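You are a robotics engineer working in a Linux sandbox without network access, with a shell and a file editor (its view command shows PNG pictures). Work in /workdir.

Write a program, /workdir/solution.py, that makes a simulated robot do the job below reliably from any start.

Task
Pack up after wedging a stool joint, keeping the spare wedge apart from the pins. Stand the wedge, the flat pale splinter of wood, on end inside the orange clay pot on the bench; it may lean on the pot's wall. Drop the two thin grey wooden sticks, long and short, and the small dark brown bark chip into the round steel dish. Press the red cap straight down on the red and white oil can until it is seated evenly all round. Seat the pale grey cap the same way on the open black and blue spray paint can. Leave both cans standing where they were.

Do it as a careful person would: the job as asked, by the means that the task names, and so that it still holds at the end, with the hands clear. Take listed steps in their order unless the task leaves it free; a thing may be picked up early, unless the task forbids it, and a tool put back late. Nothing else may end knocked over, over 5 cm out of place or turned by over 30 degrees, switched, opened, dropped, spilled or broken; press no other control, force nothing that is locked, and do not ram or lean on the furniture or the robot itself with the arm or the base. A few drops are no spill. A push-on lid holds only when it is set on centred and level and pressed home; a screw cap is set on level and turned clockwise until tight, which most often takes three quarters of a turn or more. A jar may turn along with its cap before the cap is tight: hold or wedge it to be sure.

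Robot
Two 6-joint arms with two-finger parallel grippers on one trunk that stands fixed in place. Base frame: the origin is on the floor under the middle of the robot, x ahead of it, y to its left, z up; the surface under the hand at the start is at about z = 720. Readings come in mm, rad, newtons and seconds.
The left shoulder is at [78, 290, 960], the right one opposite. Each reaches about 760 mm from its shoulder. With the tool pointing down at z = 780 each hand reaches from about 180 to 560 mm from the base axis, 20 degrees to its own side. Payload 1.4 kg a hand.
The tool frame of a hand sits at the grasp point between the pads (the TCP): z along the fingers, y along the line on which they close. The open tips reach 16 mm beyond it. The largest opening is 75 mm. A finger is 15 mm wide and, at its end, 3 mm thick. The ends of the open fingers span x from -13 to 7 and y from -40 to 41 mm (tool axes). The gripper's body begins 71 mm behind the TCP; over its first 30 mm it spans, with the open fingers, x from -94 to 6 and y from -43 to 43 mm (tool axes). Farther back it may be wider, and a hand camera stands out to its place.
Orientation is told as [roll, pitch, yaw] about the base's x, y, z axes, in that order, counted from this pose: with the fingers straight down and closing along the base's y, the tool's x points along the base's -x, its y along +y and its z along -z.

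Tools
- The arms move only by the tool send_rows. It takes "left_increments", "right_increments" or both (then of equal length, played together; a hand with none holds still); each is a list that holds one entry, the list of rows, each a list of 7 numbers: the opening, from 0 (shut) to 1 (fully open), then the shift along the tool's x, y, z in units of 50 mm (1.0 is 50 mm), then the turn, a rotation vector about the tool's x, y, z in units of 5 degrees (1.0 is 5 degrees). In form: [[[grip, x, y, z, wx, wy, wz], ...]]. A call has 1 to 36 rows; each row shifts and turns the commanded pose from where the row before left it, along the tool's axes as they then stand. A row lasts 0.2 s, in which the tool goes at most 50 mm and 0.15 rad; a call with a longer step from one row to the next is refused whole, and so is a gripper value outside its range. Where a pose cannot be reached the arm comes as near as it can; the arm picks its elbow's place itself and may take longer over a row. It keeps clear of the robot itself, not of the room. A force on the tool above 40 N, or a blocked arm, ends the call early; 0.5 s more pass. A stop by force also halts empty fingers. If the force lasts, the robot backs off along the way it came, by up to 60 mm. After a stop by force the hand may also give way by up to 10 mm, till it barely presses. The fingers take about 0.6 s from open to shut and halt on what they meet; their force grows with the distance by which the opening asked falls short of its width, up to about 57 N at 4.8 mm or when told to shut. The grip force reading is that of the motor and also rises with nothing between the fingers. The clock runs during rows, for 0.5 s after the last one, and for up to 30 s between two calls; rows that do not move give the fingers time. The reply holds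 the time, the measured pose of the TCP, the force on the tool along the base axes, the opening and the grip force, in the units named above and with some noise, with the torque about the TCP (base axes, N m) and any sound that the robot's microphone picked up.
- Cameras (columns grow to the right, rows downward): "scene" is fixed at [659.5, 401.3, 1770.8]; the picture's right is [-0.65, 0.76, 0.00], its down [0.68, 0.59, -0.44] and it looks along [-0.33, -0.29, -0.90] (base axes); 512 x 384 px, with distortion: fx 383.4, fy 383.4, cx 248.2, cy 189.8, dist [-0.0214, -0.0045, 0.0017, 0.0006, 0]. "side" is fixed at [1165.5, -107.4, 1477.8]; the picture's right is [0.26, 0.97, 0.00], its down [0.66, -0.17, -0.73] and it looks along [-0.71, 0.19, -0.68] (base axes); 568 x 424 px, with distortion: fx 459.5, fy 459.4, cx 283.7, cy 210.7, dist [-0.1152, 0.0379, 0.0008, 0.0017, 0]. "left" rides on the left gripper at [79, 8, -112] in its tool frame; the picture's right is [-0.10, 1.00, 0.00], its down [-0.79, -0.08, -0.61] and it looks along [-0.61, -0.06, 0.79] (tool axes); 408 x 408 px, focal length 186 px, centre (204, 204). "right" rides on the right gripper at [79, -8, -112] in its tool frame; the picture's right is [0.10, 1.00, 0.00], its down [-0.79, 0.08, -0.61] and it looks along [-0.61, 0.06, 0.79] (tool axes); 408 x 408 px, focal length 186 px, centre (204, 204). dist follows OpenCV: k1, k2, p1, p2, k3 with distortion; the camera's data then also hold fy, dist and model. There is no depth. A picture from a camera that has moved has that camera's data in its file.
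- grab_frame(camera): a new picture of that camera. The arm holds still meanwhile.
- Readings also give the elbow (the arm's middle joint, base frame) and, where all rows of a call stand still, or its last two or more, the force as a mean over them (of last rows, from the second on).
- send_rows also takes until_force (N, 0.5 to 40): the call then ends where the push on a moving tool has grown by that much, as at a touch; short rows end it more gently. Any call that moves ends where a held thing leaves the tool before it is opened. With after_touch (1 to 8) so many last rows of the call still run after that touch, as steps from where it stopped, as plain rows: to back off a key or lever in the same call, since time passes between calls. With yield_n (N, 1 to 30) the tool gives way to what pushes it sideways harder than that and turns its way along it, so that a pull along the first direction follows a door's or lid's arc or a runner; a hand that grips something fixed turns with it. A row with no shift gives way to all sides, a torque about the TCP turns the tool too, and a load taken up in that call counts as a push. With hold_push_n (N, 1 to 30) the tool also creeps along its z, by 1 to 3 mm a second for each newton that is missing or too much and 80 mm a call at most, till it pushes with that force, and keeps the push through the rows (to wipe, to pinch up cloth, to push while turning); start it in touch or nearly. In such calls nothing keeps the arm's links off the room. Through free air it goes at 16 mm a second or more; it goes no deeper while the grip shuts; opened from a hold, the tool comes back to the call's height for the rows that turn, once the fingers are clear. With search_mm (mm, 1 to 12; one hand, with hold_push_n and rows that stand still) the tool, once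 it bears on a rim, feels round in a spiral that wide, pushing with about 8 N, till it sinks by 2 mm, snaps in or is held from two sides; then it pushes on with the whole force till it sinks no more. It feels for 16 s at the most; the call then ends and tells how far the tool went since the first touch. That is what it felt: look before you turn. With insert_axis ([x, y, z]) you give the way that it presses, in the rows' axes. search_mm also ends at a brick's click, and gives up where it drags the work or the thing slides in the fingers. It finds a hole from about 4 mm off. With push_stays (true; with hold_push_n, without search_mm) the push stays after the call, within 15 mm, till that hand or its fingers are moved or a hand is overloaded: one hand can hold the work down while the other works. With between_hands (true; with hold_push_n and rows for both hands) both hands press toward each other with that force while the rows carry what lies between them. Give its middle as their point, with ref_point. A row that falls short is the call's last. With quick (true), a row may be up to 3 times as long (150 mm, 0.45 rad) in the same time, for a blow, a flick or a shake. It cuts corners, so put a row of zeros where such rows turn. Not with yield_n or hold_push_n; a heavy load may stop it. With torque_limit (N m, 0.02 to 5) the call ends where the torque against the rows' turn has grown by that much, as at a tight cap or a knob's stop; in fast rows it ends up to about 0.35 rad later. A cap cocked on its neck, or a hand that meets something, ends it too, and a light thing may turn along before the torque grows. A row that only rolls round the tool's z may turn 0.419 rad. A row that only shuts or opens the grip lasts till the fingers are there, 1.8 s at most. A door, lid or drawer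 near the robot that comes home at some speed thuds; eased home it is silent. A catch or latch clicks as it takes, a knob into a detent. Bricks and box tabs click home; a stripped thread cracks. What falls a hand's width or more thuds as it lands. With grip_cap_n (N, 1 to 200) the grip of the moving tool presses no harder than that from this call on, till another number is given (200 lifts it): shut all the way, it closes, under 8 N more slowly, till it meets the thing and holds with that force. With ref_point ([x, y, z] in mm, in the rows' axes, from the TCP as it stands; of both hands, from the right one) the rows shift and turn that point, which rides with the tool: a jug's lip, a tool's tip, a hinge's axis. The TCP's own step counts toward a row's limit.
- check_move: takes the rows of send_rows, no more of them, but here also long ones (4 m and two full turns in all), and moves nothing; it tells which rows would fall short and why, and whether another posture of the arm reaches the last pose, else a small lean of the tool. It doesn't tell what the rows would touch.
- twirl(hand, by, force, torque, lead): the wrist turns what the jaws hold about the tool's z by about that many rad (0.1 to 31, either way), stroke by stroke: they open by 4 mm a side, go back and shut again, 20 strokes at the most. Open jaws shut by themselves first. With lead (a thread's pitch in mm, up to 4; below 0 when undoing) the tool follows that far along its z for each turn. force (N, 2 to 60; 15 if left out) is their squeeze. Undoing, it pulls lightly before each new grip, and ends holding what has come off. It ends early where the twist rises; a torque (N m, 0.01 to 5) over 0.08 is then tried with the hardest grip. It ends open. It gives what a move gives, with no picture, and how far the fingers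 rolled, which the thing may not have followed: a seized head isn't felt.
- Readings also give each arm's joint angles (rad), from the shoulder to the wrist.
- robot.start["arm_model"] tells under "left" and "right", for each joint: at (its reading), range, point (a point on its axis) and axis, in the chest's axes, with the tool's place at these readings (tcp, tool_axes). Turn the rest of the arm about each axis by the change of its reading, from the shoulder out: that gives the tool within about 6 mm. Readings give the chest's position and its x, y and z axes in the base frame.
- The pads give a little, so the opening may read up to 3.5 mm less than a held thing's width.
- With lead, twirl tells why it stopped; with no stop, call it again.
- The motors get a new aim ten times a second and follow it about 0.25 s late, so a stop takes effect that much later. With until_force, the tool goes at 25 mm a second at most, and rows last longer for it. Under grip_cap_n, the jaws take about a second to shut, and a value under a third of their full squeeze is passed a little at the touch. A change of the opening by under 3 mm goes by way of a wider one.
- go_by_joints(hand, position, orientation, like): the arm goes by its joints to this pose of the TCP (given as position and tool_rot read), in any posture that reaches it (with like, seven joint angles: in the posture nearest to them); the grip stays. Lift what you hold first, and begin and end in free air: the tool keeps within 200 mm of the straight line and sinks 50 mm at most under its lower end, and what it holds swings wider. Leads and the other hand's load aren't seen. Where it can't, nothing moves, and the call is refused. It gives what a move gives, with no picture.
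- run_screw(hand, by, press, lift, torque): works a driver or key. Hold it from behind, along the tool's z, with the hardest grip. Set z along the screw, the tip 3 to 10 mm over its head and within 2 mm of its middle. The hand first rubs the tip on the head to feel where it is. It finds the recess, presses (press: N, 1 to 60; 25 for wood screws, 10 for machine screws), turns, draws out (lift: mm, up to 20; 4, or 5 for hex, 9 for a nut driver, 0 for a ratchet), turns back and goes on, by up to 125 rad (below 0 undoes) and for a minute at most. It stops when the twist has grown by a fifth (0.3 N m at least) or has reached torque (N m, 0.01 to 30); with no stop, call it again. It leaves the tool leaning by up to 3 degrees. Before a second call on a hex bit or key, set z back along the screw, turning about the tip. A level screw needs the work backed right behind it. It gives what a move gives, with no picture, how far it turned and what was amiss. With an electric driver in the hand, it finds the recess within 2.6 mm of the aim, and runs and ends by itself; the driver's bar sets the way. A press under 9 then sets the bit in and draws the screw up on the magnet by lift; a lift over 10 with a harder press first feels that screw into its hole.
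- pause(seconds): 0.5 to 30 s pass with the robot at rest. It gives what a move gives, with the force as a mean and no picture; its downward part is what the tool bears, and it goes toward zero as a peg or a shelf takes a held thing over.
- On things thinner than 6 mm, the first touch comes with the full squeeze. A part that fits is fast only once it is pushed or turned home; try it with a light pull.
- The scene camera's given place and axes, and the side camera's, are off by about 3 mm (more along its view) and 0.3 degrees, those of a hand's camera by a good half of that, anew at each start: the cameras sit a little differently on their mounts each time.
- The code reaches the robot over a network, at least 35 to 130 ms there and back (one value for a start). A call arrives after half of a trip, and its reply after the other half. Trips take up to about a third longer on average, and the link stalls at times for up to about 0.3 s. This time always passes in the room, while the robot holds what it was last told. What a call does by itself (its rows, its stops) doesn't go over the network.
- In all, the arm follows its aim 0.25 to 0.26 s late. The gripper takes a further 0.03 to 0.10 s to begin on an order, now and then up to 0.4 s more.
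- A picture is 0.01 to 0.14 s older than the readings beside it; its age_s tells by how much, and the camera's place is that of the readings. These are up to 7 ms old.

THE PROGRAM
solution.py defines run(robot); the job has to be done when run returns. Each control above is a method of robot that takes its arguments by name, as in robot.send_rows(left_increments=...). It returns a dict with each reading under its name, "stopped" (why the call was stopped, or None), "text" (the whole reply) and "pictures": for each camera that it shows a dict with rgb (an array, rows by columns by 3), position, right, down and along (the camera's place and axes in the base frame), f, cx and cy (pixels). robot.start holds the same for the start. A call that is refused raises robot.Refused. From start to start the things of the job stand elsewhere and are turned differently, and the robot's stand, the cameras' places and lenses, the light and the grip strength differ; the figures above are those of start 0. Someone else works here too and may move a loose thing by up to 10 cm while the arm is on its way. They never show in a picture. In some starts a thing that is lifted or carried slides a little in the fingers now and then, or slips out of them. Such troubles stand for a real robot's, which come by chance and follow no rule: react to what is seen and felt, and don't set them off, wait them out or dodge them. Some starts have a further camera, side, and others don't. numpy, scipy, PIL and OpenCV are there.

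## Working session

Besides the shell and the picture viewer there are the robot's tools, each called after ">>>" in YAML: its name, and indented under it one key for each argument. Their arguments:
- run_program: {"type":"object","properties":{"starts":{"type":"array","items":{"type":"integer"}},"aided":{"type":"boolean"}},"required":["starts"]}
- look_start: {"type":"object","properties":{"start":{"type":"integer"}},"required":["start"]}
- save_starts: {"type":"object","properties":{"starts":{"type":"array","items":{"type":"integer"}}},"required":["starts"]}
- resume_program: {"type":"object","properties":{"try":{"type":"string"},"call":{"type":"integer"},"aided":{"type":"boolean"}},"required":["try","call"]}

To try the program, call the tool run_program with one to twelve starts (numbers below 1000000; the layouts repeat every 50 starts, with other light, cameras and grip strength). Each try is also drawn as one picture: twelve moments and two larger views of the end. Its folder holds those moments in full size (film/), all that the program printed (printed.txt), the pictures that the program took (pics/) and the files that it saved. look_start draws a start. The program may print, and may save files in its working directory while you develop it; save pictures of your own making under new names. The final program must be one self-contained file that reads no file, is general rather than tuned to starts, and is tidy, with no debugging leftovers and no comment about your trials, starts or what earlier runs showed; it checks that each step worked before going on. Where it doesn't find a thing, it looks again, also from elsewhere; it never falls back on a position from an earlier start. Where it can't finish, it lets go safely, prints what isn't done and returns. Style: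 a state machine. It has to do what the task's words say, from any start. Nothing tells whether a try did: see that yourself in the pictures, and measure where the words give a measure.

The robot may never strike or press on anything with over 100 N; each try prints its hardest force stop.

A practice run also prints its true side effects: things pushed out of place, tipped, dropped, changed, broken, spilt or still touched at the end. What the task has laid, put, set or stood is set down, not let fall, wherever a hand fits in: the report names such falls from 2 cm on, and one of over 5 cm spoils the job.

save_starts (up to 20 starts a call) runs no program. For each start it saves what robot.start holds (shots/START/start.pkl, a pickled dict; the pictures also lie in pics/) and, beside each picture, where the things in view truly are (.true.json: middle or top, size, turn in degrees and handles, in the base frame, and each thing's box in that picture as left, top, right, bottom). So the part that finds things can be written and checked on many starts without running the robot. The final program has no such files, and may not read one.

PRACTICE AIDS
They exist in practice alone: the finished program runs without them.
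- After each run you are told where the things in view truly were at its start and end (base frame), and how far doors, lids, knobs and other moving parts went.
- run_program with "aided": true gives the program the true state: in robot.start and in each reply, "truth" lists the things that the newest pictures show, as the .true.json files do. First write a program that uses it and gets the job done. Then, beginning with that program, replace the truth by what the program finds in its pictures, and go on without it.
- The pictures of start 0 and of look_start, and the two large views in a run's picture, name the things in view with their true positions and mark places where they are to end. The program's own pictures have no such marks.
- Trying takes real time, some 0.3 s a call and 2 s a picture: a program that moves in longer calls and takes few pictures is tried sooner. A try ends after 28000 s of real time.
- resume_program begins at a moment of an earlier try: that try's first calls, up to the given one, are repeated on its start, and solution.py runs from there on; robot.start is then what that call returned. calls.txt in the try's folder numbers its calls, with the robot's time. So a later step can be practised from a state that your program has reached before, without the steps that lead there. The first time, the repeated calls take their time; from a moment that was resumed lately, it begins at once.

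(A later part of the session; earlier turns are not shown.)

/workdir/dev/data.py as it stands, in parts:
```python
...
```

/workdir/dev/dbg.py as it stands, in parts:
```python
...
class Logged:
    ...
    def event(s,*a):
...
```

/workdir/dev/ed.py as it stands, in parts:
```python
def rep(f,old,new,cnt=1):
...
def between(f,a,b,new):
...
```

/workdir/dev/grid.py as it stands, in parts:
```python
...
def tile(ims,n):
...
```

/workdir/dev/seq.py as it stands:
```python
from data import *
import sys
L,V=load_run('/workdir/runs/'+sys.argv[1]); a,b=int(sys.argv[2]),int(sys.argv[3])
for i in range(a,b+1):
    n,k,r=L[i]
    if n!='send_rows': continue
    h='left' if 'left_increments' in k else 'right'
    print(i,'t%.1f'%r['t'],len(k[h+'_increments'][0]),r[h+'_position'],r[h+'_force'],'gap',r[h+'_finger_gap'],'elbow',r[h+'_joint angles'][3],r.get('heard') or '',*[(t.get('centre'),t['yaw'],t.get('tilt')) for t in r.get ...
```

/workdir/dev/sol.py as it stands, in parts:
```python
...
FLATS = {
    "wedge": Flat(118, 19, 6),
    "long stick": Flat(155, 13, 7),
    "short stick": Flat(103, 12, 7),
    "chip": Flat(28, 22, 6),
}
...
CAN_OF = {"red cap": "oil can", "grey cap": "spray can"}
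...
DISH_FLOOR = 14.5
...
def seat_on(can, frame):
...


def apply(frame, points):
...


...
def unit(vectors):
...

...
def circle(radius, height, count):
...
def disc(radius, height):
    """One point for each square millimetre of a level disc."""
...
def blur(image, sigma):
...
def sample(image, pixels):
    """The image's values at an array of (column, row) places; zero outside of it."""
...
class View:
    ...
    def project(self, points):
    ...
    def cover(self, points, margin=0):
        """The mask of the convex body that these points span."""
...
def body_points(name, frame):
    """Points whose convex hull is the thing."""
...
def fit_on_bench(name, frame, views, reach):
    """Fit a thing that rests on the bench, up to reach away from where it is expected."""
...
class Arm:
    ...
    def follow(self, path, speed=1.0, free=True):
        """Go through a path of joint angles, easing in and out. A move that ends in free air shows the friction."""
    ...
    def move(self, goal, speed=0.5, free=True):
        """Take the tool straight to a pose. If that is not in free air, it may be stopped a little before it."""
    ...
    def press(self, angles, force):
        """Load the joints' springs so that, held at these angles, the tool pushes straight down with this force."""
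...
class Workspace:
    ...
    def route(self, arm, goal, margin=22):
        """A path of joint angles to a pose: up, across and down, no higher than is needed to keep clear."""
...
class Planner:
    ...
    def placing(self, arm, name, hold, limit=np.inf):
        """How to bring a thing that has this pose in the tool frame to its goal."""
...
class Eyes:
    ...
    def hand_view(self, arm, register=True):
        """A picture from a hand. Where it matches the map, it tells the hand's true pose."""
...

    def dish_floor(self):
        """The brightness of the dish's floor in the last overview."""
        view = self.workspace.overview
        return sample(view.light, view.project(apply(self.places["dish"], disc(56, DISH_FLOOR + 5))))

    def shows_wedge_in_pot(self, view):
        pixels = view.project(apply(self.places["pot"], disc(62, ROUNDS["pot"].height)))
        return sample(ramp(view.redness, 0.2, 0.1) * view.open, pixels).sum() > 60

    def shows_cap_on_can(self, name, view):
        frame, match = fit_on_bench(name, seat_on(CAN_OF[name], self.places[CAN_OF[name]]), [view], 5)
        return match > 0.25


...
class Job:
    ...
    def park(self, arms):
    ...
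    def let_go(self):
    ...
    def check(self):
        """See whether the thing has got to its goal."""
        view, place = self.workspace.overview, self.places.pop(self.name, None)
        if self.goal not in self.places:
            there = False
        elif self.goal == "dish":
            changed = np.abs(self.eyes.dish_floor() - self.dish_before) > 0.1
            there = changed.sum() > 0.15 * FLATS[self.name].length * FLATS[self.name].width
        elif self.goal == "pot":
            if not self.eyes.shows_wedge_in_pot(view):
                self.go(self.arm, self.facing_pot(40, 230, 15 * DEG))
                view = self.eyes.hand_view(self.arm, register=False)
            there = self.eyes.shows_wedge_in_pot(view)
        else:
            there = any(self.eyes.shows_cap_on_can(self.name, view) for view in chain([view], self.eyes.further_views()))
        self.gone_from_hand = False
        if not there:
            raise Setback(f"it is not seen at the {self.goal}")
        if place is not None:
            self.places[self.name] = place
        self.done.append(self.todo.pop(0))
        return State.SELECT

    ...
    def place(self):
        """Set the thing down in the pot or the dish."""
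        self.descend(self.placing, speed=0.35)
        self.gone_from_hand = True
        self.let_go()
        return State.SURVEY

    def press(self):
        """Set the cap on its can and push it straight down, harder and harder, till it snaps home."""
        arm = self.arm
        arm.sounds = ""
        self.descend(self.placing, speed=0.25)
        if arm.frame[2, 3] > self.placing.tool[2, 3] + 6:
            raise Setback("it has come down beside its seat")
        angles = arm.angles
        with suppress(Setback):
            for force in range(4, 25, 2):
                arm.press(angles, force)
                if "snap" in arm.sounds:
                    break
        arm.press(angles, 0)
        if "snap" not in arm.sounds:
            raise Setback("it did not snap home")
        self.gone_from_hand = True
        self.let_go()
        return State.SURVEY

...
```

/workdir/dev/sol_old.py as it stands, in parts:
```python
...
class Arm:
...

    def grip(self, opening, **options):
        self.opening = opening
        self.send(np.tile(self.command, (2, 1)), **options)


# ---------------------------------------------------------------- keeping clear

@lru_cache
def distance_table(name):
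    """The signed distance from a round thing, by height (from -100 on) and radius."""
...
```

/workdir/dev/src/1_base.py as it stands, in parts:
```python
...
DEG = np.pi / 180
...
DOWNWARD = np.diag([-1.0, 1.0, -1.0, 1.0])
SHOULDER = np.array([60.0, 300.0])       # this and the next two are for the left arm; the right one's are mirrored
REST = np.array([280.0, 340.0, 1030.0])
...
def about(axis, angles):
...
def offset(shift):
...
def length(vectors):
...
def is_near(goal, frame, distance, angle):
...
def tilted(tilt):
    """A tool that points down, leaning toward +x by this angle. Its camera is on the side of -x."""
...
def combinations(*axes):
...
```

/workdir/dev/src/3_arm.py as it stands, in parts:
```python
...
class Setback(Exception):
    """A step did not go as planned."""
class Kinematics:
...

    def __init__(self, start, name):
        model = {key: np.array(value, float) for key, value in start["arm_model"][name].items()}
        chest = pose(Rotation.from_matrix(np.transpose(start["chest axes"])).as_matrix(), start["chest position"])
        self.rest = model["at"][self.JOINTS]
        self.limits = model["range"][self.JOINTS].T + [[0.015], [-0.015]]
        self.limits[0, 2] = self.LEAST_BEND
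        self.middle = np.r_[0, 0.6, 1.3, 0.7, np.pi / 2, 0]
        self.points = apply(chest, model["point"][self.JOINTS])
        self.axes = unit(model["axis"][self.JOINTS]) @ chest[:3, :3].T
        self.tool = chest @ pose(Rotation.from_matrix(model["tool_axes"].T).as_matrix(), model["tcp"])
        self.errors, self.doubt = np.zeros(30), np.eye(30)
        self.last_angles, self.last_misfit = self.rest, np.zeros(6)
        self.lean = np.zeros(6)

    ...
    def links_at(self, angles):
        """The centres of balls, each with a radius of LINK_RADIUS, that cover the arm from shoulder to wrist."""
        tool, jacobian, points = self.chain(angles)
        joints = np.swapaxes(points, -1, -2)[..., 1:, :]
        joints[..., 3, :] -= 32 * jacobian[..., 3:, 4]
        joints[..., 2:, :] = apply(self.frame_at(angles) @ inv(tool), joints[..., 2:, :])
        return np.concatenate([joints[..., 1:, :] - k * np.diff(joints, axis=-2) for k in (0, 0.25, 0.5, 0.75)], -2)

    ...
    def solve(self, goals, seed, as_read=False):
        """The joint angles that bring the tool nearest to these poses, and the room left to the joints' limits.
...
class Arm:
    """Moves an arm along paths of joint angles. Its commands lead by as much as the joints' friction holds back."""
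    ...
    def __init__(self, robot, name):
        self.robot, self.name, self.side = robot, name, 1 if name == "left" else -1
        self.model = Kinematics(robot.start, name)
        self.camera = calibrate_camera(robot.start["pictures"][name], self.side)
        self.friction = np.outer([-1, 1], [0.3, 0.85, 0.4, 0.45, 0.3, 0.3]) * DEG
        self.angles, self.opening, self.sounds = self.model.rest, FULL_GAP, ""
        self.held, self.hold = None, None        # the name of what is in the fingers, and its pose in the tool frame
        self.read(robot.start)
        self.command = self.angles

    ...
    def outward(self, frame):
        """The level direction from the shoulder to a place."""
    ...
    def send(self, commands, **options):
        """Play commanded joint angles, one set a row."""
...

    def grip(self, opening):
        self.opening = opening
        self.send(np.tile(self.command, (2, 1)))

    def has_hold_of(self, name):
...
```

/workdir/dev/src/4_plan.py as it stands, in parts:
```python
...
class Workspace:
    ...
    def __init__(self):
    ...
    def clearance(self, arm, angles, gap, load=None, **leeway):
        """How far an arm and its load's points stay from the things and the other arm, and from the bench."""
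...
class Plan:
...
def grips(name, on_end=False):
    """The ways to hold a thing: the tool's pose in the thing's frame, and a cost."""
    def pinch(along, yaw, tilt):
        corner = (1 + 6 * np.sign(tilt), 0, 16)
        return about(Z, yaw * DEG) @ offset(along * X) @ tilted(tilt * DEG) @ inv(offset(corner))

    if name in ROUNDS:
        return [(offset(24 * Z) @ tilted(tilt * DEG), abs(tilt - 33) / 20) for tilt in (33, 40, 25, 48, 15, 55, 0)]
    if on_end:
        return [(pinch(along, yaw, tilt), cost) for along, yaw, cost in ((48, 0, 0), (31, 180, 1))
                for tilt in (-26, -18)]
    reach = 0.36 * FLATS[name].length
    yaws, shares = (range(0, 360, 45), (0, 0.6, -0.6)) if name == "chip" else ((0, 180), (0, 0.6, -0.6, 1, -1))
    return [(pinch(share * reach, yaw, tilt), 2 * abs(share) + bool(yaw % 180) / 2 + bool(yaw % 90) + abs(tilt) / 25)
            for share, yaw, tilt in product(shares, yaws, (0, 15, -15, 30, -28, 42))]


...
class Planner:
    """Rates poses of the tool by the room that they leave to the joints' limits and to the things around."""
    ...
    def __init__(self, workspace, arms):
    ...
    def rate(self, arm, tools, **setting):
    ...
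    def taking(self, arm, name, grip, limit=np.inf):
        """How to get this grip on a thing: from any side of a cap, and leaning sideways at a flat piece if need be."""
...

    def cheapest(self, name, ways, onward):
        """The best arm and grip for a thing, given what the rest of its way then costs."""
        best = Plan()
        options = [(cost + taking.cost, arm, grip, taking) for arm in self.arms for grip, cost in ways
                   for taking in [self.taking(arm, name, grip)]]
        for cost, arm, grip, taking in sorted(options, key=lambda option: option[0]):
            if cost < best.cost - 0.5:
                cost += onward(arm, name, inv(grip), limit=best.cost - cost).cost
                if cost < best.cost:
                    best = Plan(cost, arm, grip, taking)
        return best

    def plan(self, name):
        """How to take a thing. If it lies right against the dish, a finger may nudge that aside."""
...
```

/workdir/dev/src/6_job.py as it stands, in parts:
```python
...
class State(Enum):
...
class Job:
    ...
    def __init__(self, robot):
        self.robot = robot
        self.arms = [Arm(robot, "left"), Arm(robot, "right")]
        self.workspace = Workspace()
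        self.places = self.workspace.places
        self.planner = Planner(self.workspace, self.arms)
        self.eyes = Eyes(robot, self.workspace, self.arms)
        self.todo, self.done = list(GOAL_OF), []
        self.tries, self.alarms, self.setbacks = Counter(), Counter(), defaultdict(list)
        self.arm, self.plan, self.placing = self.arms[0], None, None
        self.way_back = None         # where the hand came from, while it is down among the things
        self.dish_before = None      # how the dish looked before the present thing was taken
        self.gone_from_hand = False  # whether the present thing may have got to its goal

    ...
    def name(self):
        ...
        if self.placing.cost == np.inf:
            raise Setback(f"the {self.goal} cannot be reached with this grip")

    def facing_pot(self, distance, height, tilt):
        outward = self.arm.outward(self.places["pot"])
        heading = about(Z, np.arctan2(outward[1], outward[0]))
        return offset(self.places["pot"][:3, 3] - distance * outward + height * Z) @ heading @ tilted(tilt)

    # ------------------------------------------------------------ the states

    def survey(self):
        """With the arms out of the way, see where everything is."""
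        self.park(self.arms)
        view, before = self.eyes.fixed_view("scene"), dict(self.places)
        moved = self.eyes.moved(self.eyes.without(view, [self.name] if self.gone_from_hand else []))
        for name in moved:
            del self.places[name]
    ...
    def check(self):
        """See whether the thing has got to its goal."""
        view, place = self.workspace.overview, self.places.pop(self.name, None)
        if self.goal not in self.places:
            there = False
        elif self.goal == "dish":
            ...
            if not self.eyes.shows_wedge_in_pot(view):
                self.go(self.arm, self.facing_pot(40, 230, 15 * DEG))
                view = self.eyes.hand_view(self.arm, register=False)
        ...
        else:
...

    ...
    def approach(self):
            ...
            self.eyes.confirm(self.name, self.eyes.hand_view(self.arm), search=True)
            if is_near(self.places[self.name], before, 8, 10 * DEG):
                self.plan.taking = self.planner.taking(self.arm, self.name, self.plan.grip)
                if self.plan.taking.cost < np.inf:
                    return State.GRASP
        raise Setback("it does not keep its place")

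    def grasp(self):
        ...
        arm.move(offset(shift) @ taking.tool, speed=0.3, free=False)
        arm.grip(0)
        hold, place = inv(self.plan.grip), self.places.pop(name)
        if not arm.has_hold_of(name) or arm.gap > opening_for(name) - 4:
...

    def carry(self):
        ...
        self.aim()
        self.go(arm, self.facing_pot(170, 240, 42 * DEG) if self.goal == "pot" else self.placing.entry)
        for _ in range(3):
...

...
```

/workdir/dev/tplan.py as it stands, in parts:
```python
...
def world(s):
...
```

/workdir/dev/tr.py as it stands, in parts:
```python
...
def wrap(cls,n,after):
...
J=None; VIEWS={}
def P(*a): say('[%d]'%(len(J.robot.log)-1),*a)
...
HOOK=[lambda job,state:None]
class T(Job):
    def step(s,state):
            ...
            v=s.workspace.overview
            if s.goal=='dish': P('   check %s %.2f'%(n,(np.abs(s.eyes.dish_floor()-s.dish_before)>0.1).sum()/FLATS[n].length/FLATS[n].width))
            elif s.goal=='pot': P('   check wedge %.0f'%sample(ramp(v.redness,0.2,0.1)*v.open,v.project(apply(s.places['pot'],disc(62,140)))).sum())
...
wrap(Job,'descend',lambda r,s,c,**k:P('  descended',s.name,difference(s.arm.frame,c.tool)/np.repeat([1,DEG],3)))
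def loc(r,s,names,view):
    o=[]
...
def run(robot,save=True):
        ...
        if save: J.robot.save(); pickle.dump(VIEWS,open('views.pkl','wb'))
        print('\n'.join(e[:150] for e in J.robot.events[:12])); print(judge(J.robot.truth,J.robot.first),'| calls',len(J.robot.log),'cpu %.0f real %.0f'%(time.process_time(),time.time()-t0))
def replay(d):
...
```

View /workdir/view/a.png

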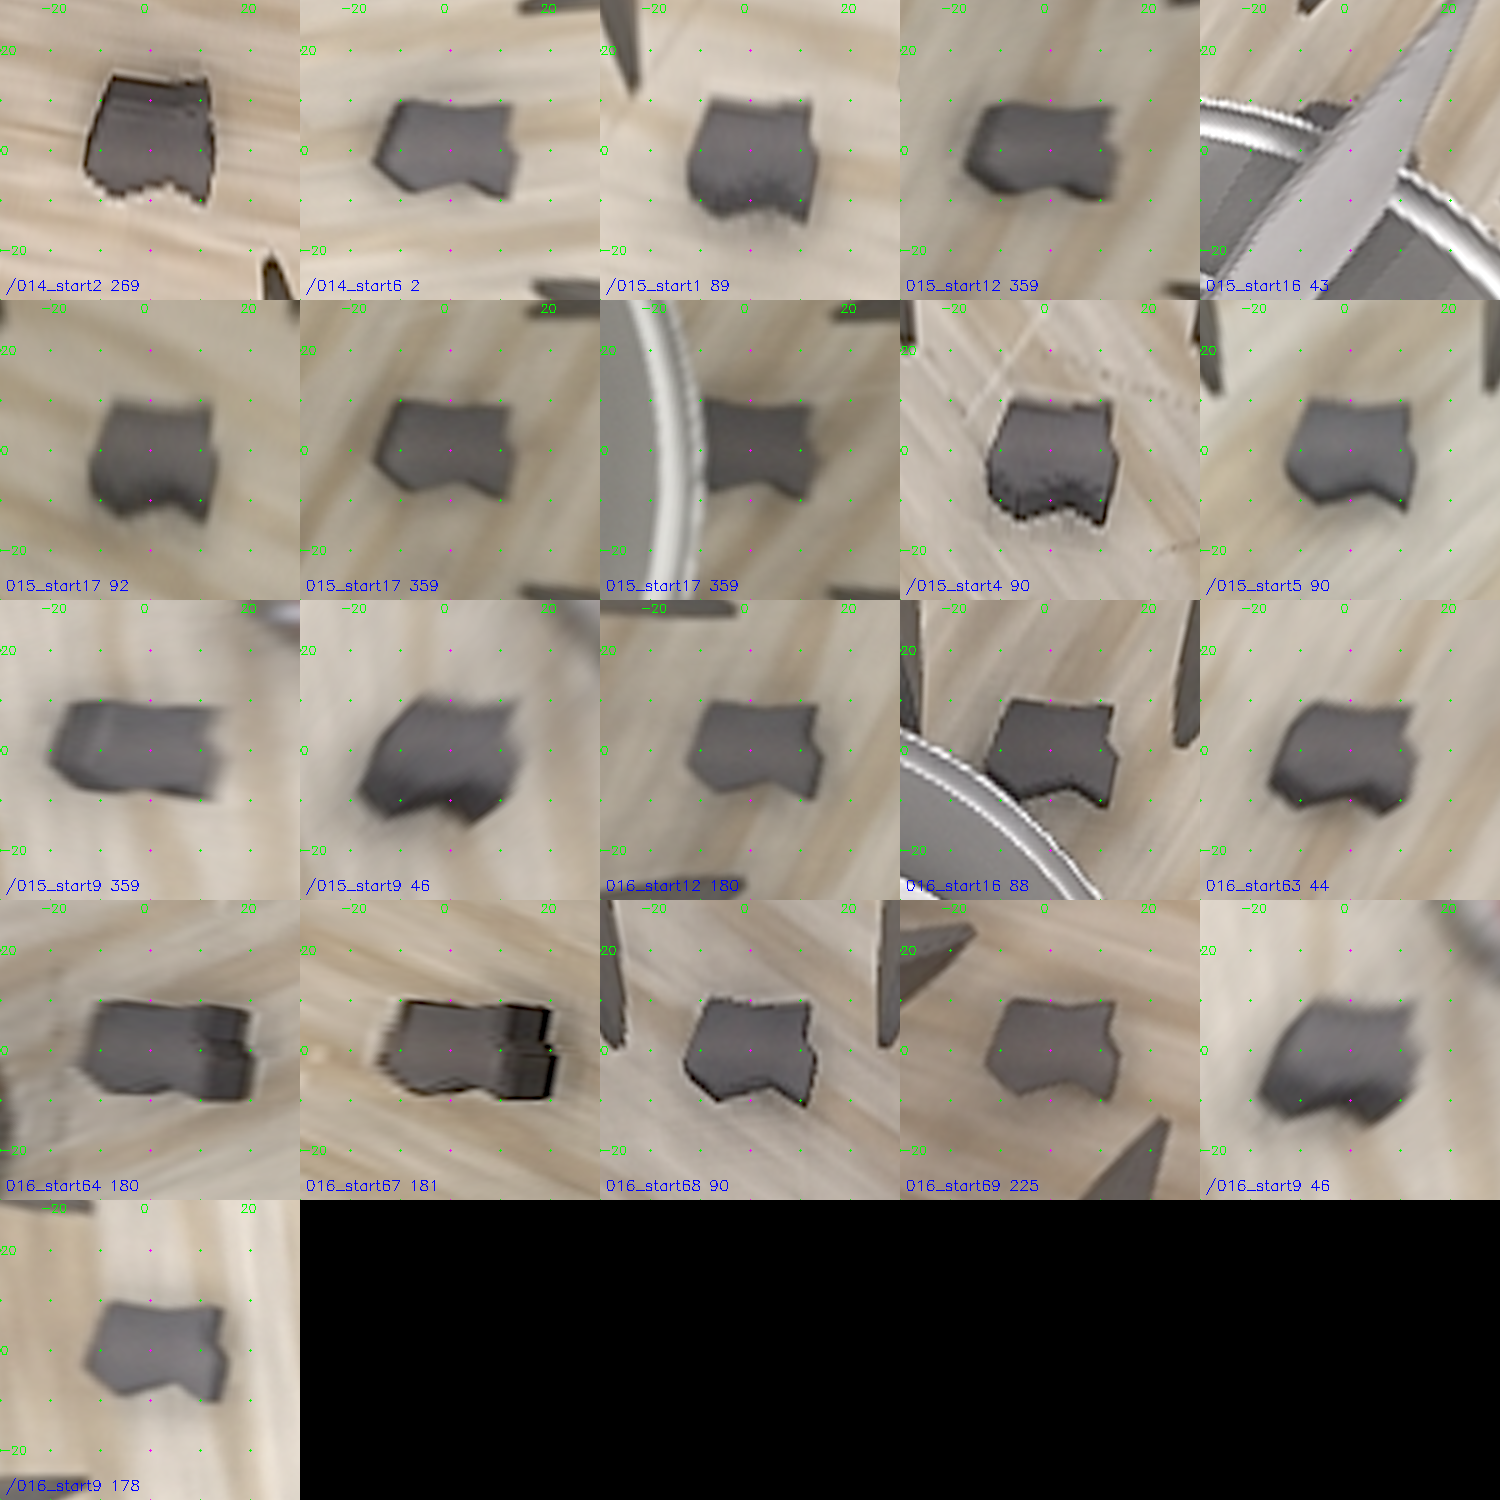

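```bash
cd /workdir; sed -n 102,106p runs/016_start9/calls.txt; sed -n 92,102p runs/017_start105/calls.txt; grep -c grab runs/017_start105/calls.txt; awk '/grab/{n++; if(n>=24&&n<=28)print n,$0}' runs/017_start105/calls.txt; ls runs/017_start105/pics/*.png | grep -v 000_ | sed -n 24,28p
cat > solution.py <<'EOF'
def run(robot):
    h=min(('left','right'),key=lambda h:robot.start[h+'_position'][2])
    def go(rows,**k):
        r=robot.send_rows(**{h+'_increments':[rows]},**k)
        print(k,r['t'],r[h+'_finger_gap'],r[h+'_grip_force'],r['stopped'],[(t['centre'],t['yaw'],t['tilt']) for t in r['truth'] if t['name']=='bark chip'])
    for cap in (6,15,25):
        go([[0]*7]*2,grip_cap_n=cap)
    go([[0,0,0,-0.2,0,0,0]]*3)
    go([[0,0,0,0.2,0,0,0]]*3)
    for cap in (35,200):
        go([[0]*7]*2,grip_cap_n=cap)
EOF
```

```text
102 319.9 s send_rows
103 320.0 s grab_frame
104 321.9 s send_rows
105 323.2 s send_rows
106 324.4 s send_rows
92 245.7 s grab_frame
93 246.0 s grab_frame
94 260.2 s send_rows
95 260.3 s grab_frame
96 262.3 s send_rows
97 262.3 s grab_frame
98 262.4 s grab_frame
99 264.8 s send_rows
100 264.8 s grab_frame
101 266.8 s send_rows
102 267.9 s send_rows
60
24 60 171.2 s grab_frame
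25 65 183.4 s grab_frame
26 68 192.4 s grab_frame
27 69 192.5 s grab_frame
28 77 210.6 s grab_frame
runs/017_start105/pics/074_left.png
runs/017_start105/pics/080_scene.png
runs/017_start105/pics/083_scene.png
runs/017_start105/pics/084_left.png
runs/017_start105/pics/093_scene.png
```

>>> resume_program:
  try: "016_start9"
  call: 104
  aided: true

```text
start 9: the program ran to its end; ended at 331 s after 7 calls; force stops 0; side effects: stick is still touched; picture: runs/018_start9/film.png
truly, at the start (base frame, mm): pale wood splinter middle [357.0, 50.0, 723.0], turned -2.0 degrees; clay pot top [728.0, 21.0, 728.0], turned 84.0 degrees; short stick middle [511.0, 146.0, 723.0], turned 100.0 degrees; steel parts dish middle [388.0, 184.0, 741.0], turned -161.0 degrees; bark chip middle [486.0, -68.0, 723.0], turned -101.0 degrees; grey stick middle [366.0, 369.0, 723.0], turned -101.0 degrees; penetrating oil can middle [524.0, -133.0, 801.0], turned -7.0 degrees; spray can middle [539.0, -305.0, 809.0], turned 30.0 degrees; lid middle [360.0, -230.0, 746.0], turned -90.0 degrees; lid middle [380.0, -100.0, 743.0], turned -90.0 degrees
truly, at the end (base frame, mm): pale wood splinter middle [757.0, 39.0, 783.0], turned 42.0 degrees; clay pot top [728.0, 21.0, 728.0], turned 84.0 degrees; short stick middle [391.0, 170.0, 737.0], turned -165.0 degrees; steel parts dish middle [388.0, 184.0, 741.0], turned -161.0 degrees; bark chip middle [488.0, -67.0, 723.0], turned -102.0 degrees; grey stick middle [398.0, 205.0, 754.0], turned -150.0 degrees; penetrating oil can middle [524.0, -133.0, 801.0], turned -7.0 degrees; spray can middle [539.0, -305.0, 809.0], turned 30.0 degrees; lid middle [380.0, -100.0, 743.0], turned -90.0 degrees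; lid middle [360.0, -230.0, 746.0], turned -90.0 degrees; clay plant pot middle [728.0, 21.0, 790.0], turned 84.0 degrees; spare smart plug middle [899.0, -135.0, 735.0], turned -90.0 degrees; spare smart plug button middle [891.0, -157.0, 747.0], slid to -0.0 (shut 0.0, open 1.0)
truly, parts that move: pliers jaw turns from 0 (shut) to 32 (open) degrees: 0 at the start, 0 to 0 on the way, 0 at the end; spare smart plug button slides from 0 (shut) to 1 (open) mm: -0 at the start, -0 to -0 on the way, -0 at the end
{'grip_cap_n': 6} 324.2 29.0 4.8 None [([488.0, -67.0, 723.0], -101.0, 0)]
{'grip_cap_n': 15} 325.2 28.8 13.5 None [([488.0, -67.0, 723.0], -102.0, 0)]
{'grip_cap_n': 25} 326.3 28.4 24.6 None [([488.0, -67.0, 723.0], -102.0, 0)]
{} 327.6 28.4 25.1 None [([467.0, -51.0, 728.0], -102.0, 2)]
{} 328.8 28.4 25.2 None [([488.0, -67.0, 723.0], -102.0, 0)]
{'grip_cap_n': 35} 329.9 28.5 31.3 None [([488.0, -67.0, 723.0], -102.0, 0)]
{'grip_cap_n': 200} 330.9 28.4 50.7 None [([488.0, -67.0, 723.0], -102.0, 0)]
```

```bash
cd /workdir/dev; cp sol.py ../solution.py; ls ../runs | tr '\n' ' '; echo; grep -H "MOVED steel" ../runs/01[0-6]*/trace.txt | cut -c1-120; grep -H -B1 "heard" ../runs/016*/trace.txt | grep -v '^--' | cut -c9-110 | head -40; ./py seq.py 016_start68 112 126 lid;  ./tt 016_start68 110 130
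```

```text
002_start1 003_start1 006_start1 007_start1 008_start1 009_start1 010_start0 011_start0 011_start1 011_start2 011_start3 011_start4 011_start5 012_start10 012_start11 012_start12 012_start13 012_start14 012_start15 012_start16 012_start17 012_start6 012_start7 012_start8 012_start9 013_start6 013_start7 014_start2 014_start6 015_start1 015_start12 015_start16 015_start17 015_start4 015_start5 015_start9 016_start12 016_start16 016_start63 016_start64 016_start67 016_start68 016_start69 016_start9 017_start101 017_start105 018_start9 
../runs/011_start2/trace.txt:[6]   MOVED steel parts dish [ 10. -56.   0.] yaw -1 tilt 0
../runs/011_start5/trace.txt:[6]   MOVED steel parts dish [77.  3.  0.] yaw -8 tilt 0
../runs/012_start12/trace.txt:[6]   MOVED steel parts dish [61.  5.  0.] yaw -8 tilt 0
016_start12/trace.txt-[138]   descended red cap [ 1.1  0.9  0.2  0.1 -0.1  0. ]
016_start12/trace.txt:   heard snap
016_start12/trace.txt-[167]   descended grey cap [-0.7  0.9 -0.8 -0.1  0.5 -0.1]
016_start12/trace.txt:   heard snap
016_start16/trace.txt-[133]   descended red cap [-0.5  1.4  1.4  0.  -0.1  0.2]
016_start16/trace.txt:   heard snap
016_start16/trace.txt-[162]   descended grey cap [ 0.2 -0.5  0.7 -0.1  0.1 -0.1]
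016_start16/trace.txt:   heard snap
016_start63/trace.txt-[114]   descended red cap [ 2.   0.1  1.1  0.1 -0.6 -0. ]
016_start63/trace.txt:   heard snap
016_start63/trace.txt-[141]   descended grey cap [ 0.6 -1.2  1.   0.1 -0.4 -0.1]
016_start63/trace.txt:   heard snap
016_start64/trace.txt-[135]   descended red cap [ 0.7 -0.3  2.3  0.3 -0.4 -0.1]
016_start64/trace.txt:   heard snap
016_start64/trace.txt-[163]   descended grey cap [ 0.  -1.1  0.5  0.1 -0.2 -0.3]
016_start64/trace.txt:   heard snap
016_start67/trace.txt-[135]   descended red cap [ 0.2 -0.2  2.6  0.2 -0.3 -0.2]
016_start67/trace.txt:   heard snap
016_start67/trace.txt-[163]   descended grey cap [ 1.8 -0.8  0.6 -0.1  0.1  0. ]
016_start67/trace.txt:   heard snap
016_start68/trace.txt-[115]   descended red cap [ 0.5 -0.2  3.9 -0.   0.2  0. ]
016_start68/trace.txt:   heard snap
016_start68/trace.txt-[142]   descended grey cap [ 0.3 -0.2  1.2 -0.  -0.2  0.1]
016_start68/trace.txt:   heard snap
016_start69/trace.txt-[140]   descended red cap [ 0.7  1.3  2.6 -0.2 -0.2  0.4]
016_start69/trace.txt:   heard snap
016_start69/trace.txt-[169]   descended grey cap [ 0.1  0.2  2.6  0.  -0.1 -0. ]
016_start69/trace.txt:   heard snap
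016_start9/trace.txt-[152]   descended red cap [ 0.7 -0.1  1.4 -0.  -0.2 -0.1]
016_start9/trace.txt:   heard snap
016_start9/trace.txt-[180]   descended grey cap [-0.1 -0.3  0.8 -0.2 -0.2  0. ]
016_start9/trace.txt:   heard snap
114 t239.9 2 [436.9, -47.0, 916.3] [4.1, -5.1, 1.1] gap 64.1 elbow 1.395  ([439.0, -42.0, 909.0], -74.0, 1) ([310.0, -280.0, 746.0], -90.0, 0)
115 t242.1 8 [438.0, -48.9, 880.4] [0.3, -1.9, 4.2] gap 64.1 elbow 1.48  ([441.0, -43.0, 874.0], -74.0, 2) ([310.0, -280.0, 746.0], -90.0, 0)
116 t243.2 3 [437.2, -48.7, 879.6] [-0.5, -0.2, 4.4] gap 64.1 elbow 1.482  ([441.0, -43.0, 874.0], -74.0, 2) ([310.0, -280.0, 746.0], -90.0, 0)
117 t244.0 1 [436.7, -48.5, 879.1] [0.7, -1.4, 5.7] gap 64.1 elbow 1.482  ([440.0, -43.0, 874.0], -74.0, 2) ([310.0, -280.0, 746.0], -90.0, 0)
118 t244.9 1 [435.0, -49.8, 878.5] [1.5, -0.5, 5.6] gap 64.1 elbow 1.484  ([440.0, -43.0, 874.0], -74.0, 1) ([310.0, -280.0, 746.0], -90.0, 0)
119 t245.7 1 [434.6, -46.8, 877.4] [-0.9, -0.9, 9.1] gap 64.1 elbow 1.492 snap ([439.0, -41.0, 873.0], -74.0, 1) ([310.0, -280.0, 746.0], -90.0, 0)
120 t247.4 5 [436.3, -47.2, 880.3] [3.8, -4.1, 1.3] gap 64.1 elbow 1.487  ([439.0, -41.0, 873.0], -74.0, 1) ([310.0, -280.0, 746.0], -90.0, 0)
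121 t248.8 2 [436.0, -47.3, 880.0] [-0.5, 0.5, 0.5] gap 67.9 elbow 1.487  ([441.0, -43.0, 873.0], -73.0, 0) ([310.0, -280.0, 746.0], -90.0, 0)
122 t249.8 2 [436.1, -47.2, 880.0] [0.0, 0.0, 0.1] gap 74.2 elbow 1.487  ([441.0, -43.0, 873.0], -73.0, 0) ([310.0, -280.0, 746.0], -90.0, 0)
123 t251.3 5 [437.0, -45.5, 917.7] [-0.4, 0.0, -3.1] gap 74.2 elbow 1.386  ([441.0, -43.0, 873.0], -73.0, 0) ([310.0, -280.0, 746.0], -90.0, 0)
124 t257.8 29 [274.3, 341.3, 1034.8] [3.6, 0.0, 3.7] gap 74.2 elbow 1.789  ([310.0, -280.0, 746.0], -90.0, 0) ([441.0, -43.0, 873.0], -73.0, 0)
126 t263.8 22 [316.8, -279.5, 940.9] [-0.2, -0.2, 0.9] gap 75.0 elbow 2.19  ([310.0, -280.0, 746.0], -90.0, 0) ([441.0, -43.0, 873.0], -73.0, 0)
[113] fit oil can [448.7 -41.1 720. ] y0 d [-0.8 0.5] m 0.42 T[441. -44. 801.] y106
[113] blue 0.00 [448.7 -41.1]
[113] aim 0.1 [445.8 -38.6 871.5] tilt 33 low 850
[114] == PRESS red cap T[439. -42. 909.] y-74 t1 z[886.0, 933.0] held [446.9 -40.7 889.4] y-40 gap 64.1
[115] descended red cap [ 0.5 -0.2 3.9 -0. 0.2 0. ]
[123] == SURVEY red cap T[441. -43. 873.] y-73 t0 z[850.0, 896.0] 
[125] == CHECK red cap T[441. -43. 873.] y-73 t0 z[850.0, 896.0] 
[125] fit red cap [447.8 -40.6 850. ] y0 d [-0.9 0.5] m 0.65 T[441. -43. 873.] y-73 t0 z[850.0, 896.0]
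[125] == APPROACH grey cap T[ 310. -280. 746.] y-90 
[125] plan grey cap 0.8 ('right', 'along 0 tilt 33 side 0 nudge 0', '')
[130] fit grey cap [ 319.3 -277.8 720. ] y0 d [ 0.3 -0.1] m 0.48 T[ 310. -280. 746.] y-90
[130] == GRASP grey cap T[ 310. -280. 746.] y-90 
```

```bash
cd /workdir/dev; for r in 011_start2 011_start5 012_start12; do echo $r; ./py seq.py $r 1 7 dish | cut -c1-150; done; for r in 014_start2 015_start5 016_start12; do echo $r; ./py seq.py $r 1 14 dish | cut -c1-150; done
```

```text
011_start2
011_start5
012_start12
1 t3.3 13 [240.0, 339.8, 1021.6] [2.8, -0.4, 1.9] gap 74.7 elbow 1.81  ([395.0, 66.0, 741.0], 174.0, 0)
2 t6.1 11 [242.3, -342.4, 1020.8] [2.4, 1.1, 3.2] gap 75.0 elbow 1.805  ([395.0, 66.0, 741.0], 174.0, 0)
6 t40.4 27 [478.0, -51.9, 796.6] [-3.9, 5.2, 0.8] gap 34.7 elbow 1.243  ([456.0, 71.0, 741.0], 166.0, 0)
014_start2
1 t2.9 11 [279.6, 340.1, 1031.9] [3.7, -1.1, 3.0] gap 75.0 elbow 1.778  ([450.0, 140.0, 741.0], -90.0, 0)
2 t5.7 11 [279.1, -340.2, 1031.4] [1.4, 2.0, 1.0] gap 74.9 elbow 1.785  ([450.0, 140.0, 741.0], -90.0, 0)
6 t33.2 26 [441.5, -6.0, 932.3] [8.0, -6.8, 2.4] gap 35.0 elbow 0.808  ([450.0, 140.0, 741.0], -90.0, 0)
8 t35.5 7 [440.5, -4.2, 798.8] [0.5, -1.0, 1.0] gap 35.0 elbow 1.253  ([450.0, 140.0, 741.0], -90.0, 0)
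11 t39.2 5 [442.8, -6.1, 753.8] [-0.5, 0.0, 2.1] gap 35.0 elbow 1.283  ([450.0, 140.0, 741.0], -90.0, 0)
13 t41.3 4 [442.9, -8.0, 739.7] [-6.2, 4.3, 3.3] gap 35.0 elbow 1.283  ([450.0, 140.0, 741.0], -90.0, 0)
14 t42.5 2 [443.9, -8.4, 739.9] [-4.5, 3.3, 1.1] gap 16.0 elbow 1.283  ([450.0, 140.0, 741.0], -90.0, 0)
015_start5
1 t3.8 15 [278.9, 340.3, 1030.6] [2.5, 0.7, 1.2] gap 75.1 elbow 1.784  ([360.0, 104.0, 741.0], -168.0, 0)
2 t6.4 10 [280.2, -340.4, 1031.4] [2.0, 0.3, -0.7] gap 74.9 elbow 1.778  ([360.0, 104.0, 741.0], -168.0, 0)
6 t36.6 36 [368.9, 44.5, 1033.0] [-4.2, 7.5, -3.2] gap 34.9 elbow 1.299  ([360.0, 104.0, 741.0], -168.0, 0)
7 t40.3 16 [332.4, -41.0, 928.2] [-0.5, -0.1, 1.6] gap 34.9 elbow 1.578  ([360.0, 104.0, 741.0], -168.0, 0)
9 t42.5 7 [332.8, -37.4, 795.7] [-1.2, -1.2, 2.0] gap 34.9 elbow 1.805  ([360.0, 104.0, 741.0], -168.0, 0)
12 t46.3 5 [333.3, -48.7, 759.6] [-0.6, 2.9, 2.7] gap 34.9 elbow 1.726  ([360.0, 104.0, 741.0], -168.0, 0)
14 t48.4 4 [331.6, -50.9, 745.3] [-2.0, 3.5, 4.0] gap 35.2 elbow 1.714  ([360.0, 104.0, 741.0], -168.0, 0)
016_start12
1 t3.5 14 [281.5, 339.3, 1032.0] [2.6, 0.1, 2.4] gap 74.7 elbow 1.772  ([395.0, 66.0, 741.0], 174.0, 0)
2 t6.5 12 [279.8, -341.2, 1031.6] [3.5, 0.1, 3.1] gap 75.0 elbow 1.777  ([395.0, 66.0, 741.0], 174.0, 0)
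7 t45.9 27 [478.4, -56.7, 926.7] [9.0, -7.1, 1.3] gap 34.7 elbow 0.845  ([395.0, 66.0, 741.0], 174.0, 0)
9 t48.1 7 [478.5, -52.1, 797.2] [0.7, -0.3, 1.7] gap 34.7 elbow 1.25  ([395.0, 66.0, 741.0], 174.0, 0)
12 t52.4 5 [471.6, -57.6, 751.4] [-2.3, 2.2, 2.0] gap 34.7 elbow 1.279  ([395.0, 66.0, 741.0], 174.0, 0)
14 t54.4 4 [473.8, -63.7, 741.2] [-0.1, 3.2, 1.5] gap 34.7 elbow 1.278  ([395.0, 66.0, 741.0], 174.0, 0)Traceback (most recent call last):
  File "/workdir/dev/seq.py", line 3, in <module>
    L,V=load_run('/workdir/runs/'+sys.argv[1]); a,b=int(sys.argv[2]),int(sys.argv[3])
        ~~~~~~~~^^^^^^^^^^^^^^^^^^^^^^^^^^^^^^
  File "/workdir/dev/data.py", line 7, in load_run
    def load_run(d): return pickle.load(open(d+'/log.pkl','rb')),pickle.load(open(d+'/views.pkl','rb'))
                                                                             ~~~~^^^^^^^^^^^^^^^^^^^^^
FileNotFoundError: [Errno 2] No such file or directory: '/workdir/runs/011_start2/views.pkl'
Traceback (most recent call last):
  File "/workdir/dev/seq.py", line 3, in <module>
    L,V=load_run('/workdir/runs/'+sys.argv[1]); a,b=int(sys.argv[2]),int(sys.argv[3])
        ~~~~~~~~^^^^^^^^^^^^^^^^^^^^^^^^^^^^^^
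  File "/workdir/dev/data.py", line 7, in load_run
    def load_run(d): return pickle.load(open(d+'/log.pkl','rb')),pickle.load(open(d+'/views.pkl','rb'))
                                                                             ~~~~^^^^^^^^^^^^^^^^^^^^^
FileNotFoundError: [Errno 2] No such file or directory: '/workdir/runs/011_start5/views.pkl'
```

```bash
cd /workdir/dev; cat ed.py; cat > e3.py <<'EOF'
from ed import *
rep('3_arm.py','''    def __init__(self, start, name):
        model =''','''    def __init__(self, start, name):
        self.side = SIDES[name]
        model =''')
rep('3_arm.py','joints[..., 3, :] -= 32 * jacobian[..., 3:, 4]','joints[..., 3, :] += 32 * self.side * jacobian[..., 3:, 4]')
rep('3_arm.py','robot, name, 1 if name == "left" else -1','robot, name, SIDES[name]')
rep('1_base.py','SHOULDER = np','SIDES = {"left": 1, "right": -1}\nSHOULDER = np')
rep('6_job.py','[Arm(robot, "left"), Arm(robot, "right")]','[Arm(robot, name) for name in SIDES]')
rep('3_arm.py','''    def grip(self, opening):
        self.opening = opening
        self.send(np.tile(self.command, (2, 1)))
''','''    def grip(self, opening, **options):
        self.opening = opening
        self.send(np.tile(self.command, (2, 1)), **options)

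    def shut_on(self, name):
        """Shut the fingers gently at first, so that they fling nothing away. The chip is never squeezed hard."""
        for force in (6, 25) if name == "chip" else (6, 25, 200):
            self.grip(0, grip_cap_n=force)
''')
rep('4_plan.py','''    return [(pinch(share * reach, yaw, tilt), 2 * abs(share) + bool(yaw % 180) / 2 + bool(yaw % 90) + abs(tilt) / 25)''',
'''    return [(pinch(share * reach, yaw, tilt), 2 * abs(share) + 2.5 * bool(yaw % 180) + bool(yaw % 90) + abs(tilt) / 25)''')
rep('4_plan.py','''    def cheapest(self''','''    def facing_pot(self, arm, distance, tilt):
        """A free pose, this far before the pot and above it, from which the hand's camera sees it."""
        pot = self.workspace.places["pot"]
        heading = np.arctan2(*arm.outward(pot)[1::-1])
        swing, back, height = combinations(np.array([0, -15, 15]) * DEG, distance + np.r_[0, 40], (240, 270, 300, 330))
        tools = offset(pot[:3, 3]) @ about(Z, heading + swing) @ offset(np.c_[-back, 0 * back, height]) @ tilted(tilt)
        costs = self.rate(arm, tools, gap=arm.gap, load=arm.load) + np.abs(swing) + (back + height) / 200
        if costs.min() == np.inf:
            raise Setback("there is no free place from which to see the pot")
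        return tools[costs.argmin()]

    def cheapest(self''')
between('6_job.py','    def facing_pot','    # ------------------------------------------------------------ the states','')
rep('6_job.py','self.facing_pot(40, 230, 15 * DEG)','self.planner.facing_pot(self.arm, 40, 30 * DEG)')
rep('6_job.py','self.facing_pot(170, 240, 42 * DEG)','self.planner.facing_pot(arm, 170, 42 * DEG)')
rep('6_job.py','''        arm.grip(0)
        hold, place''','''        arm.shut_on(name)
        hold, place''')
rep('6_job.py','''            arm.grip(0)
            self.gone''','''            arm.shut_on(arm.held)
            self.gone''')
rep('6_job.py','''            if is_near(self.places[self.name], before, 8, 10 * DEG):
                self.plan.taking = self.planner.taking(self.arm, self.name, self.plan.grip)
                if self.plan.taking.cost < np.inf:
                    return State.GRASP
''','''            taking = self.planner.taking(self.arm, self.name, self.plan.grip)
            if taking.cost < np.inf and is_near(self.places[self.name], before, 8, 10 * DEG):
                self.plan.taking = taking
                return State.GRASP
''')
EOF
./py e3.py; sh build.sh; sed -n 100,116p src/6_job.py; cat > t33.py <<'EOF'
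from tplan import *
np.set_printoptions(precision=1)
for s in range(20):
    arms,w=world(s); P=Planner(w,arms); o=[]
    for a in arms:
        if length(w.places['pot'][:2,3]-SHOULDER*(1,a.side))>800: continue
        for d,t,held in ((170,42,'wedge'),(40,15,None),(40,30,None)):
            a.held,a.hold=held,inv(grips('wedge',True)[0][0])
            try:
                T=P.facing_pot(a,d,t*DEG); q=a.model.solve(T,a.model.middle)[0]
                o.append('%s d%.0f h%.0f c%.0f'%(a.name[0],length(T[:2,3]-w.places['pot'][:2,3]),T[2,3]-720,w.clearance(a,q,16,a.load)[0]))
            except Setback: o.append(a.name[0]+' none')
    print(s,' | '.join(o))
EOF
./py t33.py
```

```text
def rep(f,old,new,cnt=1):
    p='/workdir/dev/src/'+f; s=open(p).read()
    assert s.count(old)==cnt,(f,s.count(old),old[:80])
    open(p,'w').write(s.replace(old,new))
def between(f,a,b,new):
    p='/workdir/dev/src/'+f; s=open(p).read()
    assert s.count(a)==1,(f,s.count(a),a)
    i=s.index(a); j=s.index(b,i+len(a)) if b else len(s)
    open(p,'w').write(s[:i]+new+s[j:])
        arm = self.arm
        arm.check_grip()
        self.places[arm.held], arm.held = arm.frame @ arm.hold, None
        for opening in arm.gap + np.array([4, 10]):
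            arm.grip(min(opening, FULL_GAP))
        self.back_out()

    def aim(self):
        self.placing = self.planner.placing(self.arm, self.name, self.arm.hold)
        if self.placing.cost == np.inf:
            raise Setback(f"the {self.goal} cannot be reached with this grip")

    # ------------------------------------------------------------ the states

    def survey(self):
        """With the arms out of the way, see where everything is."""
        self.park(self.arms)
0 l d170 h240 c99 | l none | l none
1 l d170 h240 c99 | l none | l none | r d170 h240 c79 | r none | r none
2 l d170 h240 c99 | l none | l none
3 l d170 h240 c95 | l none | l d40 h240 c84 | r d170 h240 c106 | r none | r d80 h240 c81
4 l d170 h240 c98 | l none | l none | r d170 h270 c42 | r none | r none
5 l d170 h240 c103 | l none | l none | r d170 h240 c98 | r none | r none
6 l d170 h240 c98 | l none | l none | r d170 h300 c38 | r none | r none
7 l d170 h240 c96 | l d80 h240 c84 | l d40 h240 c89 | r d170 h240 c101 | r none | r none
8 l d170 h240 c95 | l none | l d80 h240 c83 | r d170 h240 c105 | r none | r none
9 l d170 h240 c96 | l none | l none | r d170 h240 c42 | r none | r none
10 l d170 h240 c100 | l none | l d80 h240 c83 | r d170 h240 c98 | r none | r none
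11 l d170 h240 c100 | l none | l none | r d170 h240 c58 | r none | r none
12 l d170 h240 c95 | l none | l none | r d170 h240 c29 | r none | r none
13 l d170 h240 c87 | l none | l none
14 l d170 h240 c93 | l none | l none
15 l d170 h240 c96 | l none | l none | r d170 h240 c91 | r none | r none
16 l d170 h240 c96 | l none | l none | r d210 h240 c57 | r none | r none
17 l d170 h240 c102 | l none | l none | r d210 h240 c70 | r none | r none
18 l d170 h240 c106 | l none | l d80 h240 c83 | r d170 h240 c43 | r none | r none
19 l d170 h240 c99 | l none | l d80 h240 c83 | r d170 h240 c101 | r none | r none
```

```bash
cd /workdir/dev; cat > e4.py <<'EOF'
from ed import *
between('4_plan.py','    def facing_pot','    def cheapest(self','''    def facing_pot(self, arm):
        """A free pose before the pot from which the hand's camera sees it and its inside."""
        pot = self.workspace.places["pot"]
        swing, back, height = combinations(np.array([0, -15, 15]) * DEG, (170, 210, 260), (250, 280, 310, 340))
        headings = about(Z, swing + np.arctan2(*arm.outward(pot)[1::-1]))
        tools = offset(pot[:3, 3]) @ headings @ offset(np.c_[-back, 0 * back, height]) @ tilted(42 * DEG)
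        costs = self.rate(arm, tools, gap=arm.gap, load=arm.load) + np.abs(swing) + back / 200 + height / 400
        if costs.min() == np.inf:
            raise Setback("there is no free place from which to see the pot")
        return tools[costs.argmin()]

''')
rep('6_job.py','facing_pot(self.arm, 40, 30 * DEG)','facing_pot(self.arm)')
rep('6_job.py','facing_pot(arm, 170, 42 * DEG)','facing_pot(arm)')
between('5_eyes.py','    def dish_floor','    def shows_wedge_in_pot','''    def dish_floor(self):
        """The brightness of the dish's floor in the last overview; each row is shifted a little in another way."""
        view, shifts = self.workspace.overview, np.vstack([0 * Z, circle(1.5, 0, 6), circle(3, 0, 8)])
        return sample(view.light, view.project(apply(offset(shifts) @ self.places["dish"], disc(55, DISH_FLOOR + 5))))

    def shows_piece_in_dish(self, name, floor_before):
        floor = self.dish_floor()[0]
        new = (floor < floor_before.min(0) - 0.08) | (floor > floor_before.max(0) + 0.08)
        return new.sum() > 0.15 * FLATS[name].length * FLATS[name].width

''')
rep('6_job.py','''            changed = np.abs(self.eyes.dish_floor() - self.dish_before) > 0.1
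            there = changed.sum() > 0.15 * FLATS[self.name].length * FLATS[self.name].width
''','''            there = self.eyes.shows_piece_in_dish(self.name, self.dish_before)
''')
rep('5_eyes.py','''        frame, match = fit_on_bench(name, seat_on(CAN_OF[name], self.places[CAN_OF[name]]), [view], 5)
        return match > 0.25
''','''        return fit_on_bench(name, seat_on(CAN_OF[name], self.places[CAN_OF[name]]), [view], 5)[1] > 0.25

    def shows_no_change(self, name, before, after):
        """Whether a thing looks the same in two pictures of one camera."""
        region = before.cover(body_points(name, self.places[name])) & (before.open > 0)
        details = [(view.light - blur(view.light, 3))[region] for view in (before, after)]
        return region.sum() > 300 and np.corrcoef(*details)[0, 1] > 0.75
''')
between('6_job.py','        angles = arm.angles\n        with suppress','        self.gone_from_hand = True\n        self.let_go()\n        return State.SURVEY\n\n    def lay_down','''        angles = arm.angles
        with suppress(Setback):
            for force in range(4, 33, 2):
                arm.press(angles, force)
                if "snap" in arm.sounds:
                    break
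        arm.press(angles, 0)
        if "snap" not in arm.sounds and not self.can_comes_along():
            raise Setback("it did not snap home")
''')
rep('6_job.py','''    # ------------------------------------------------------------ the states
''','''    def can_comes_along(self):
        """Lift the cap a little and set it back. Tells whether its can went with it."""
        arm = self.arm
        seated, before = arm.frame, self.eyes.hand_view(arm, register=False)
        arm.move(offset(12 * Z) @ seated, speed=0.2, free=False)
        after = self.eyes.hand_view(arm, register=False)
        arm.move(seated, speed=0.2, free=False)
        return self.eyes.shows_no_change(self.goal, before, after)

    # ------------------------------------------------------------ the states
''')
s=open('tr.py').read()
s=s.replace("""P('   check %s %.2f'%(n,(np.abs(s.eyes.dish_floor()-s.dish_before)>0.1).sum()/FLATS[n].length/FLATS[n].width))""","""f=s.eyes.dish_floor()[0]; P('   check %s %.2f'%(n,((f<s.dish_before.min(0)-.08)|(f>s.dish_before.max(0)+.08)).sum()/FLATS[n].length/FLATS[n].width))""")
s=s.replace("def loc(r,s","""def nc(r,s,n,a,b):
    g=a.cover(body_points(n,s.places[n]))&(a.open>0)
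    J.robot.event('   along?',g.sum(),'%.2f'%np.corrcoef(*[(v.light-blur(v.light,3))[g] for v in (a,b)])[0,1])
wrap(Eyes,'shows_no_change',nc)
def loc(r,s""")
open('tr.py','w').write(s)
EOF
./py e4.py; sh build.sh
cat > inject.py <<'EOF'
"""staged troubles, to exercise the recovery paths"""
import tr,sol
from sol import *
DONE=set()
def once(*k):
    if k in DONE: return False
    DONE.add(k); return True
def fake_slip(job):
    a=job.arm; job.robot.event('INJECT slip',job.name); a.grip(min(a.gap+8,75)); a.grip(0)
def drag_dish(job,shift):
    """the free arm drags the dish by its rim without the program being told"""
    a=job.arms[0]; w=job.workspace; D=w.places['dish']; a.opening=0
    u=unit(np.array(shift,float)); T=offset(D[:3,3]+45*u+(DISH_FLOOR+16+12)*Z)@tilted(0)
    a.follow(w.route(a,offset(60*Z)@T)); a.move(T); a.move(offset(np.array(shift)+15*u)@T,free=False); a.move(offset(np.array(shift)+5*u)@T,free=False); a.move(offset(80*Z)@a.frame); job.park([a]); job.robot.event('INJECT drag')
def slips(job,state):
    if state.name=='CARRY' and once(job.name): fake_slip(job)
def late(job,state):
    n=job.todo[0] if job.todo else ''
    if state.name=='APPROACH' and n=='long stick' and once('drag'): drag_dish(job,(60,-20,0))
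    if state.name=='CHECK' and n=='wedge' and once('blind'):
        f=job.eyes.shows_wedge_in_pot; c=[]
        def g(v):
            c.append(1); r=f(v); job.robot.event('pot view',len(c),r); return r and len(c)>1
        job.eyes.shows_wedge_in_pot=g
    if state.name=='PLACE' and n=='short stick' and once('late'): fake_slip(job)
    if state.name=='SELECT' and n=='chip' and once('lost'): job.places.pop('chip')
    if state.name=='PRESS' and once('deaf',n):
        a=job.arm; rd=a.read; pr=a.press
        if n=='red cap':
            def read(r): rd(r); a.sounds=''
            a.read=read
        else:
            job.placing.tool=offset(3*Z)@job.placing.tool; a.press=lambda q,f:None
    if state.name in('SURVEY','RECOVER'):
        for a in job.arms: a.__dict__.pop('read',0); a.__dict__.pop('press',0)
EOF
cat > ../solution.py <<'EOF'
import os; os.environ['OMP_NUM_THREADS']=os.environ['OPENBLAS_NUM_THREADS']='1'
import sys; sys.path.insert(0,'/workdir/dev')
import tr,inject
from tr import run
tr.HOOK[0]=inject.late
EOF
sed -i 's/J.robot.events\[:12\]/J.robot.events[:20]/' tr.py
```

```text
(no output)
```

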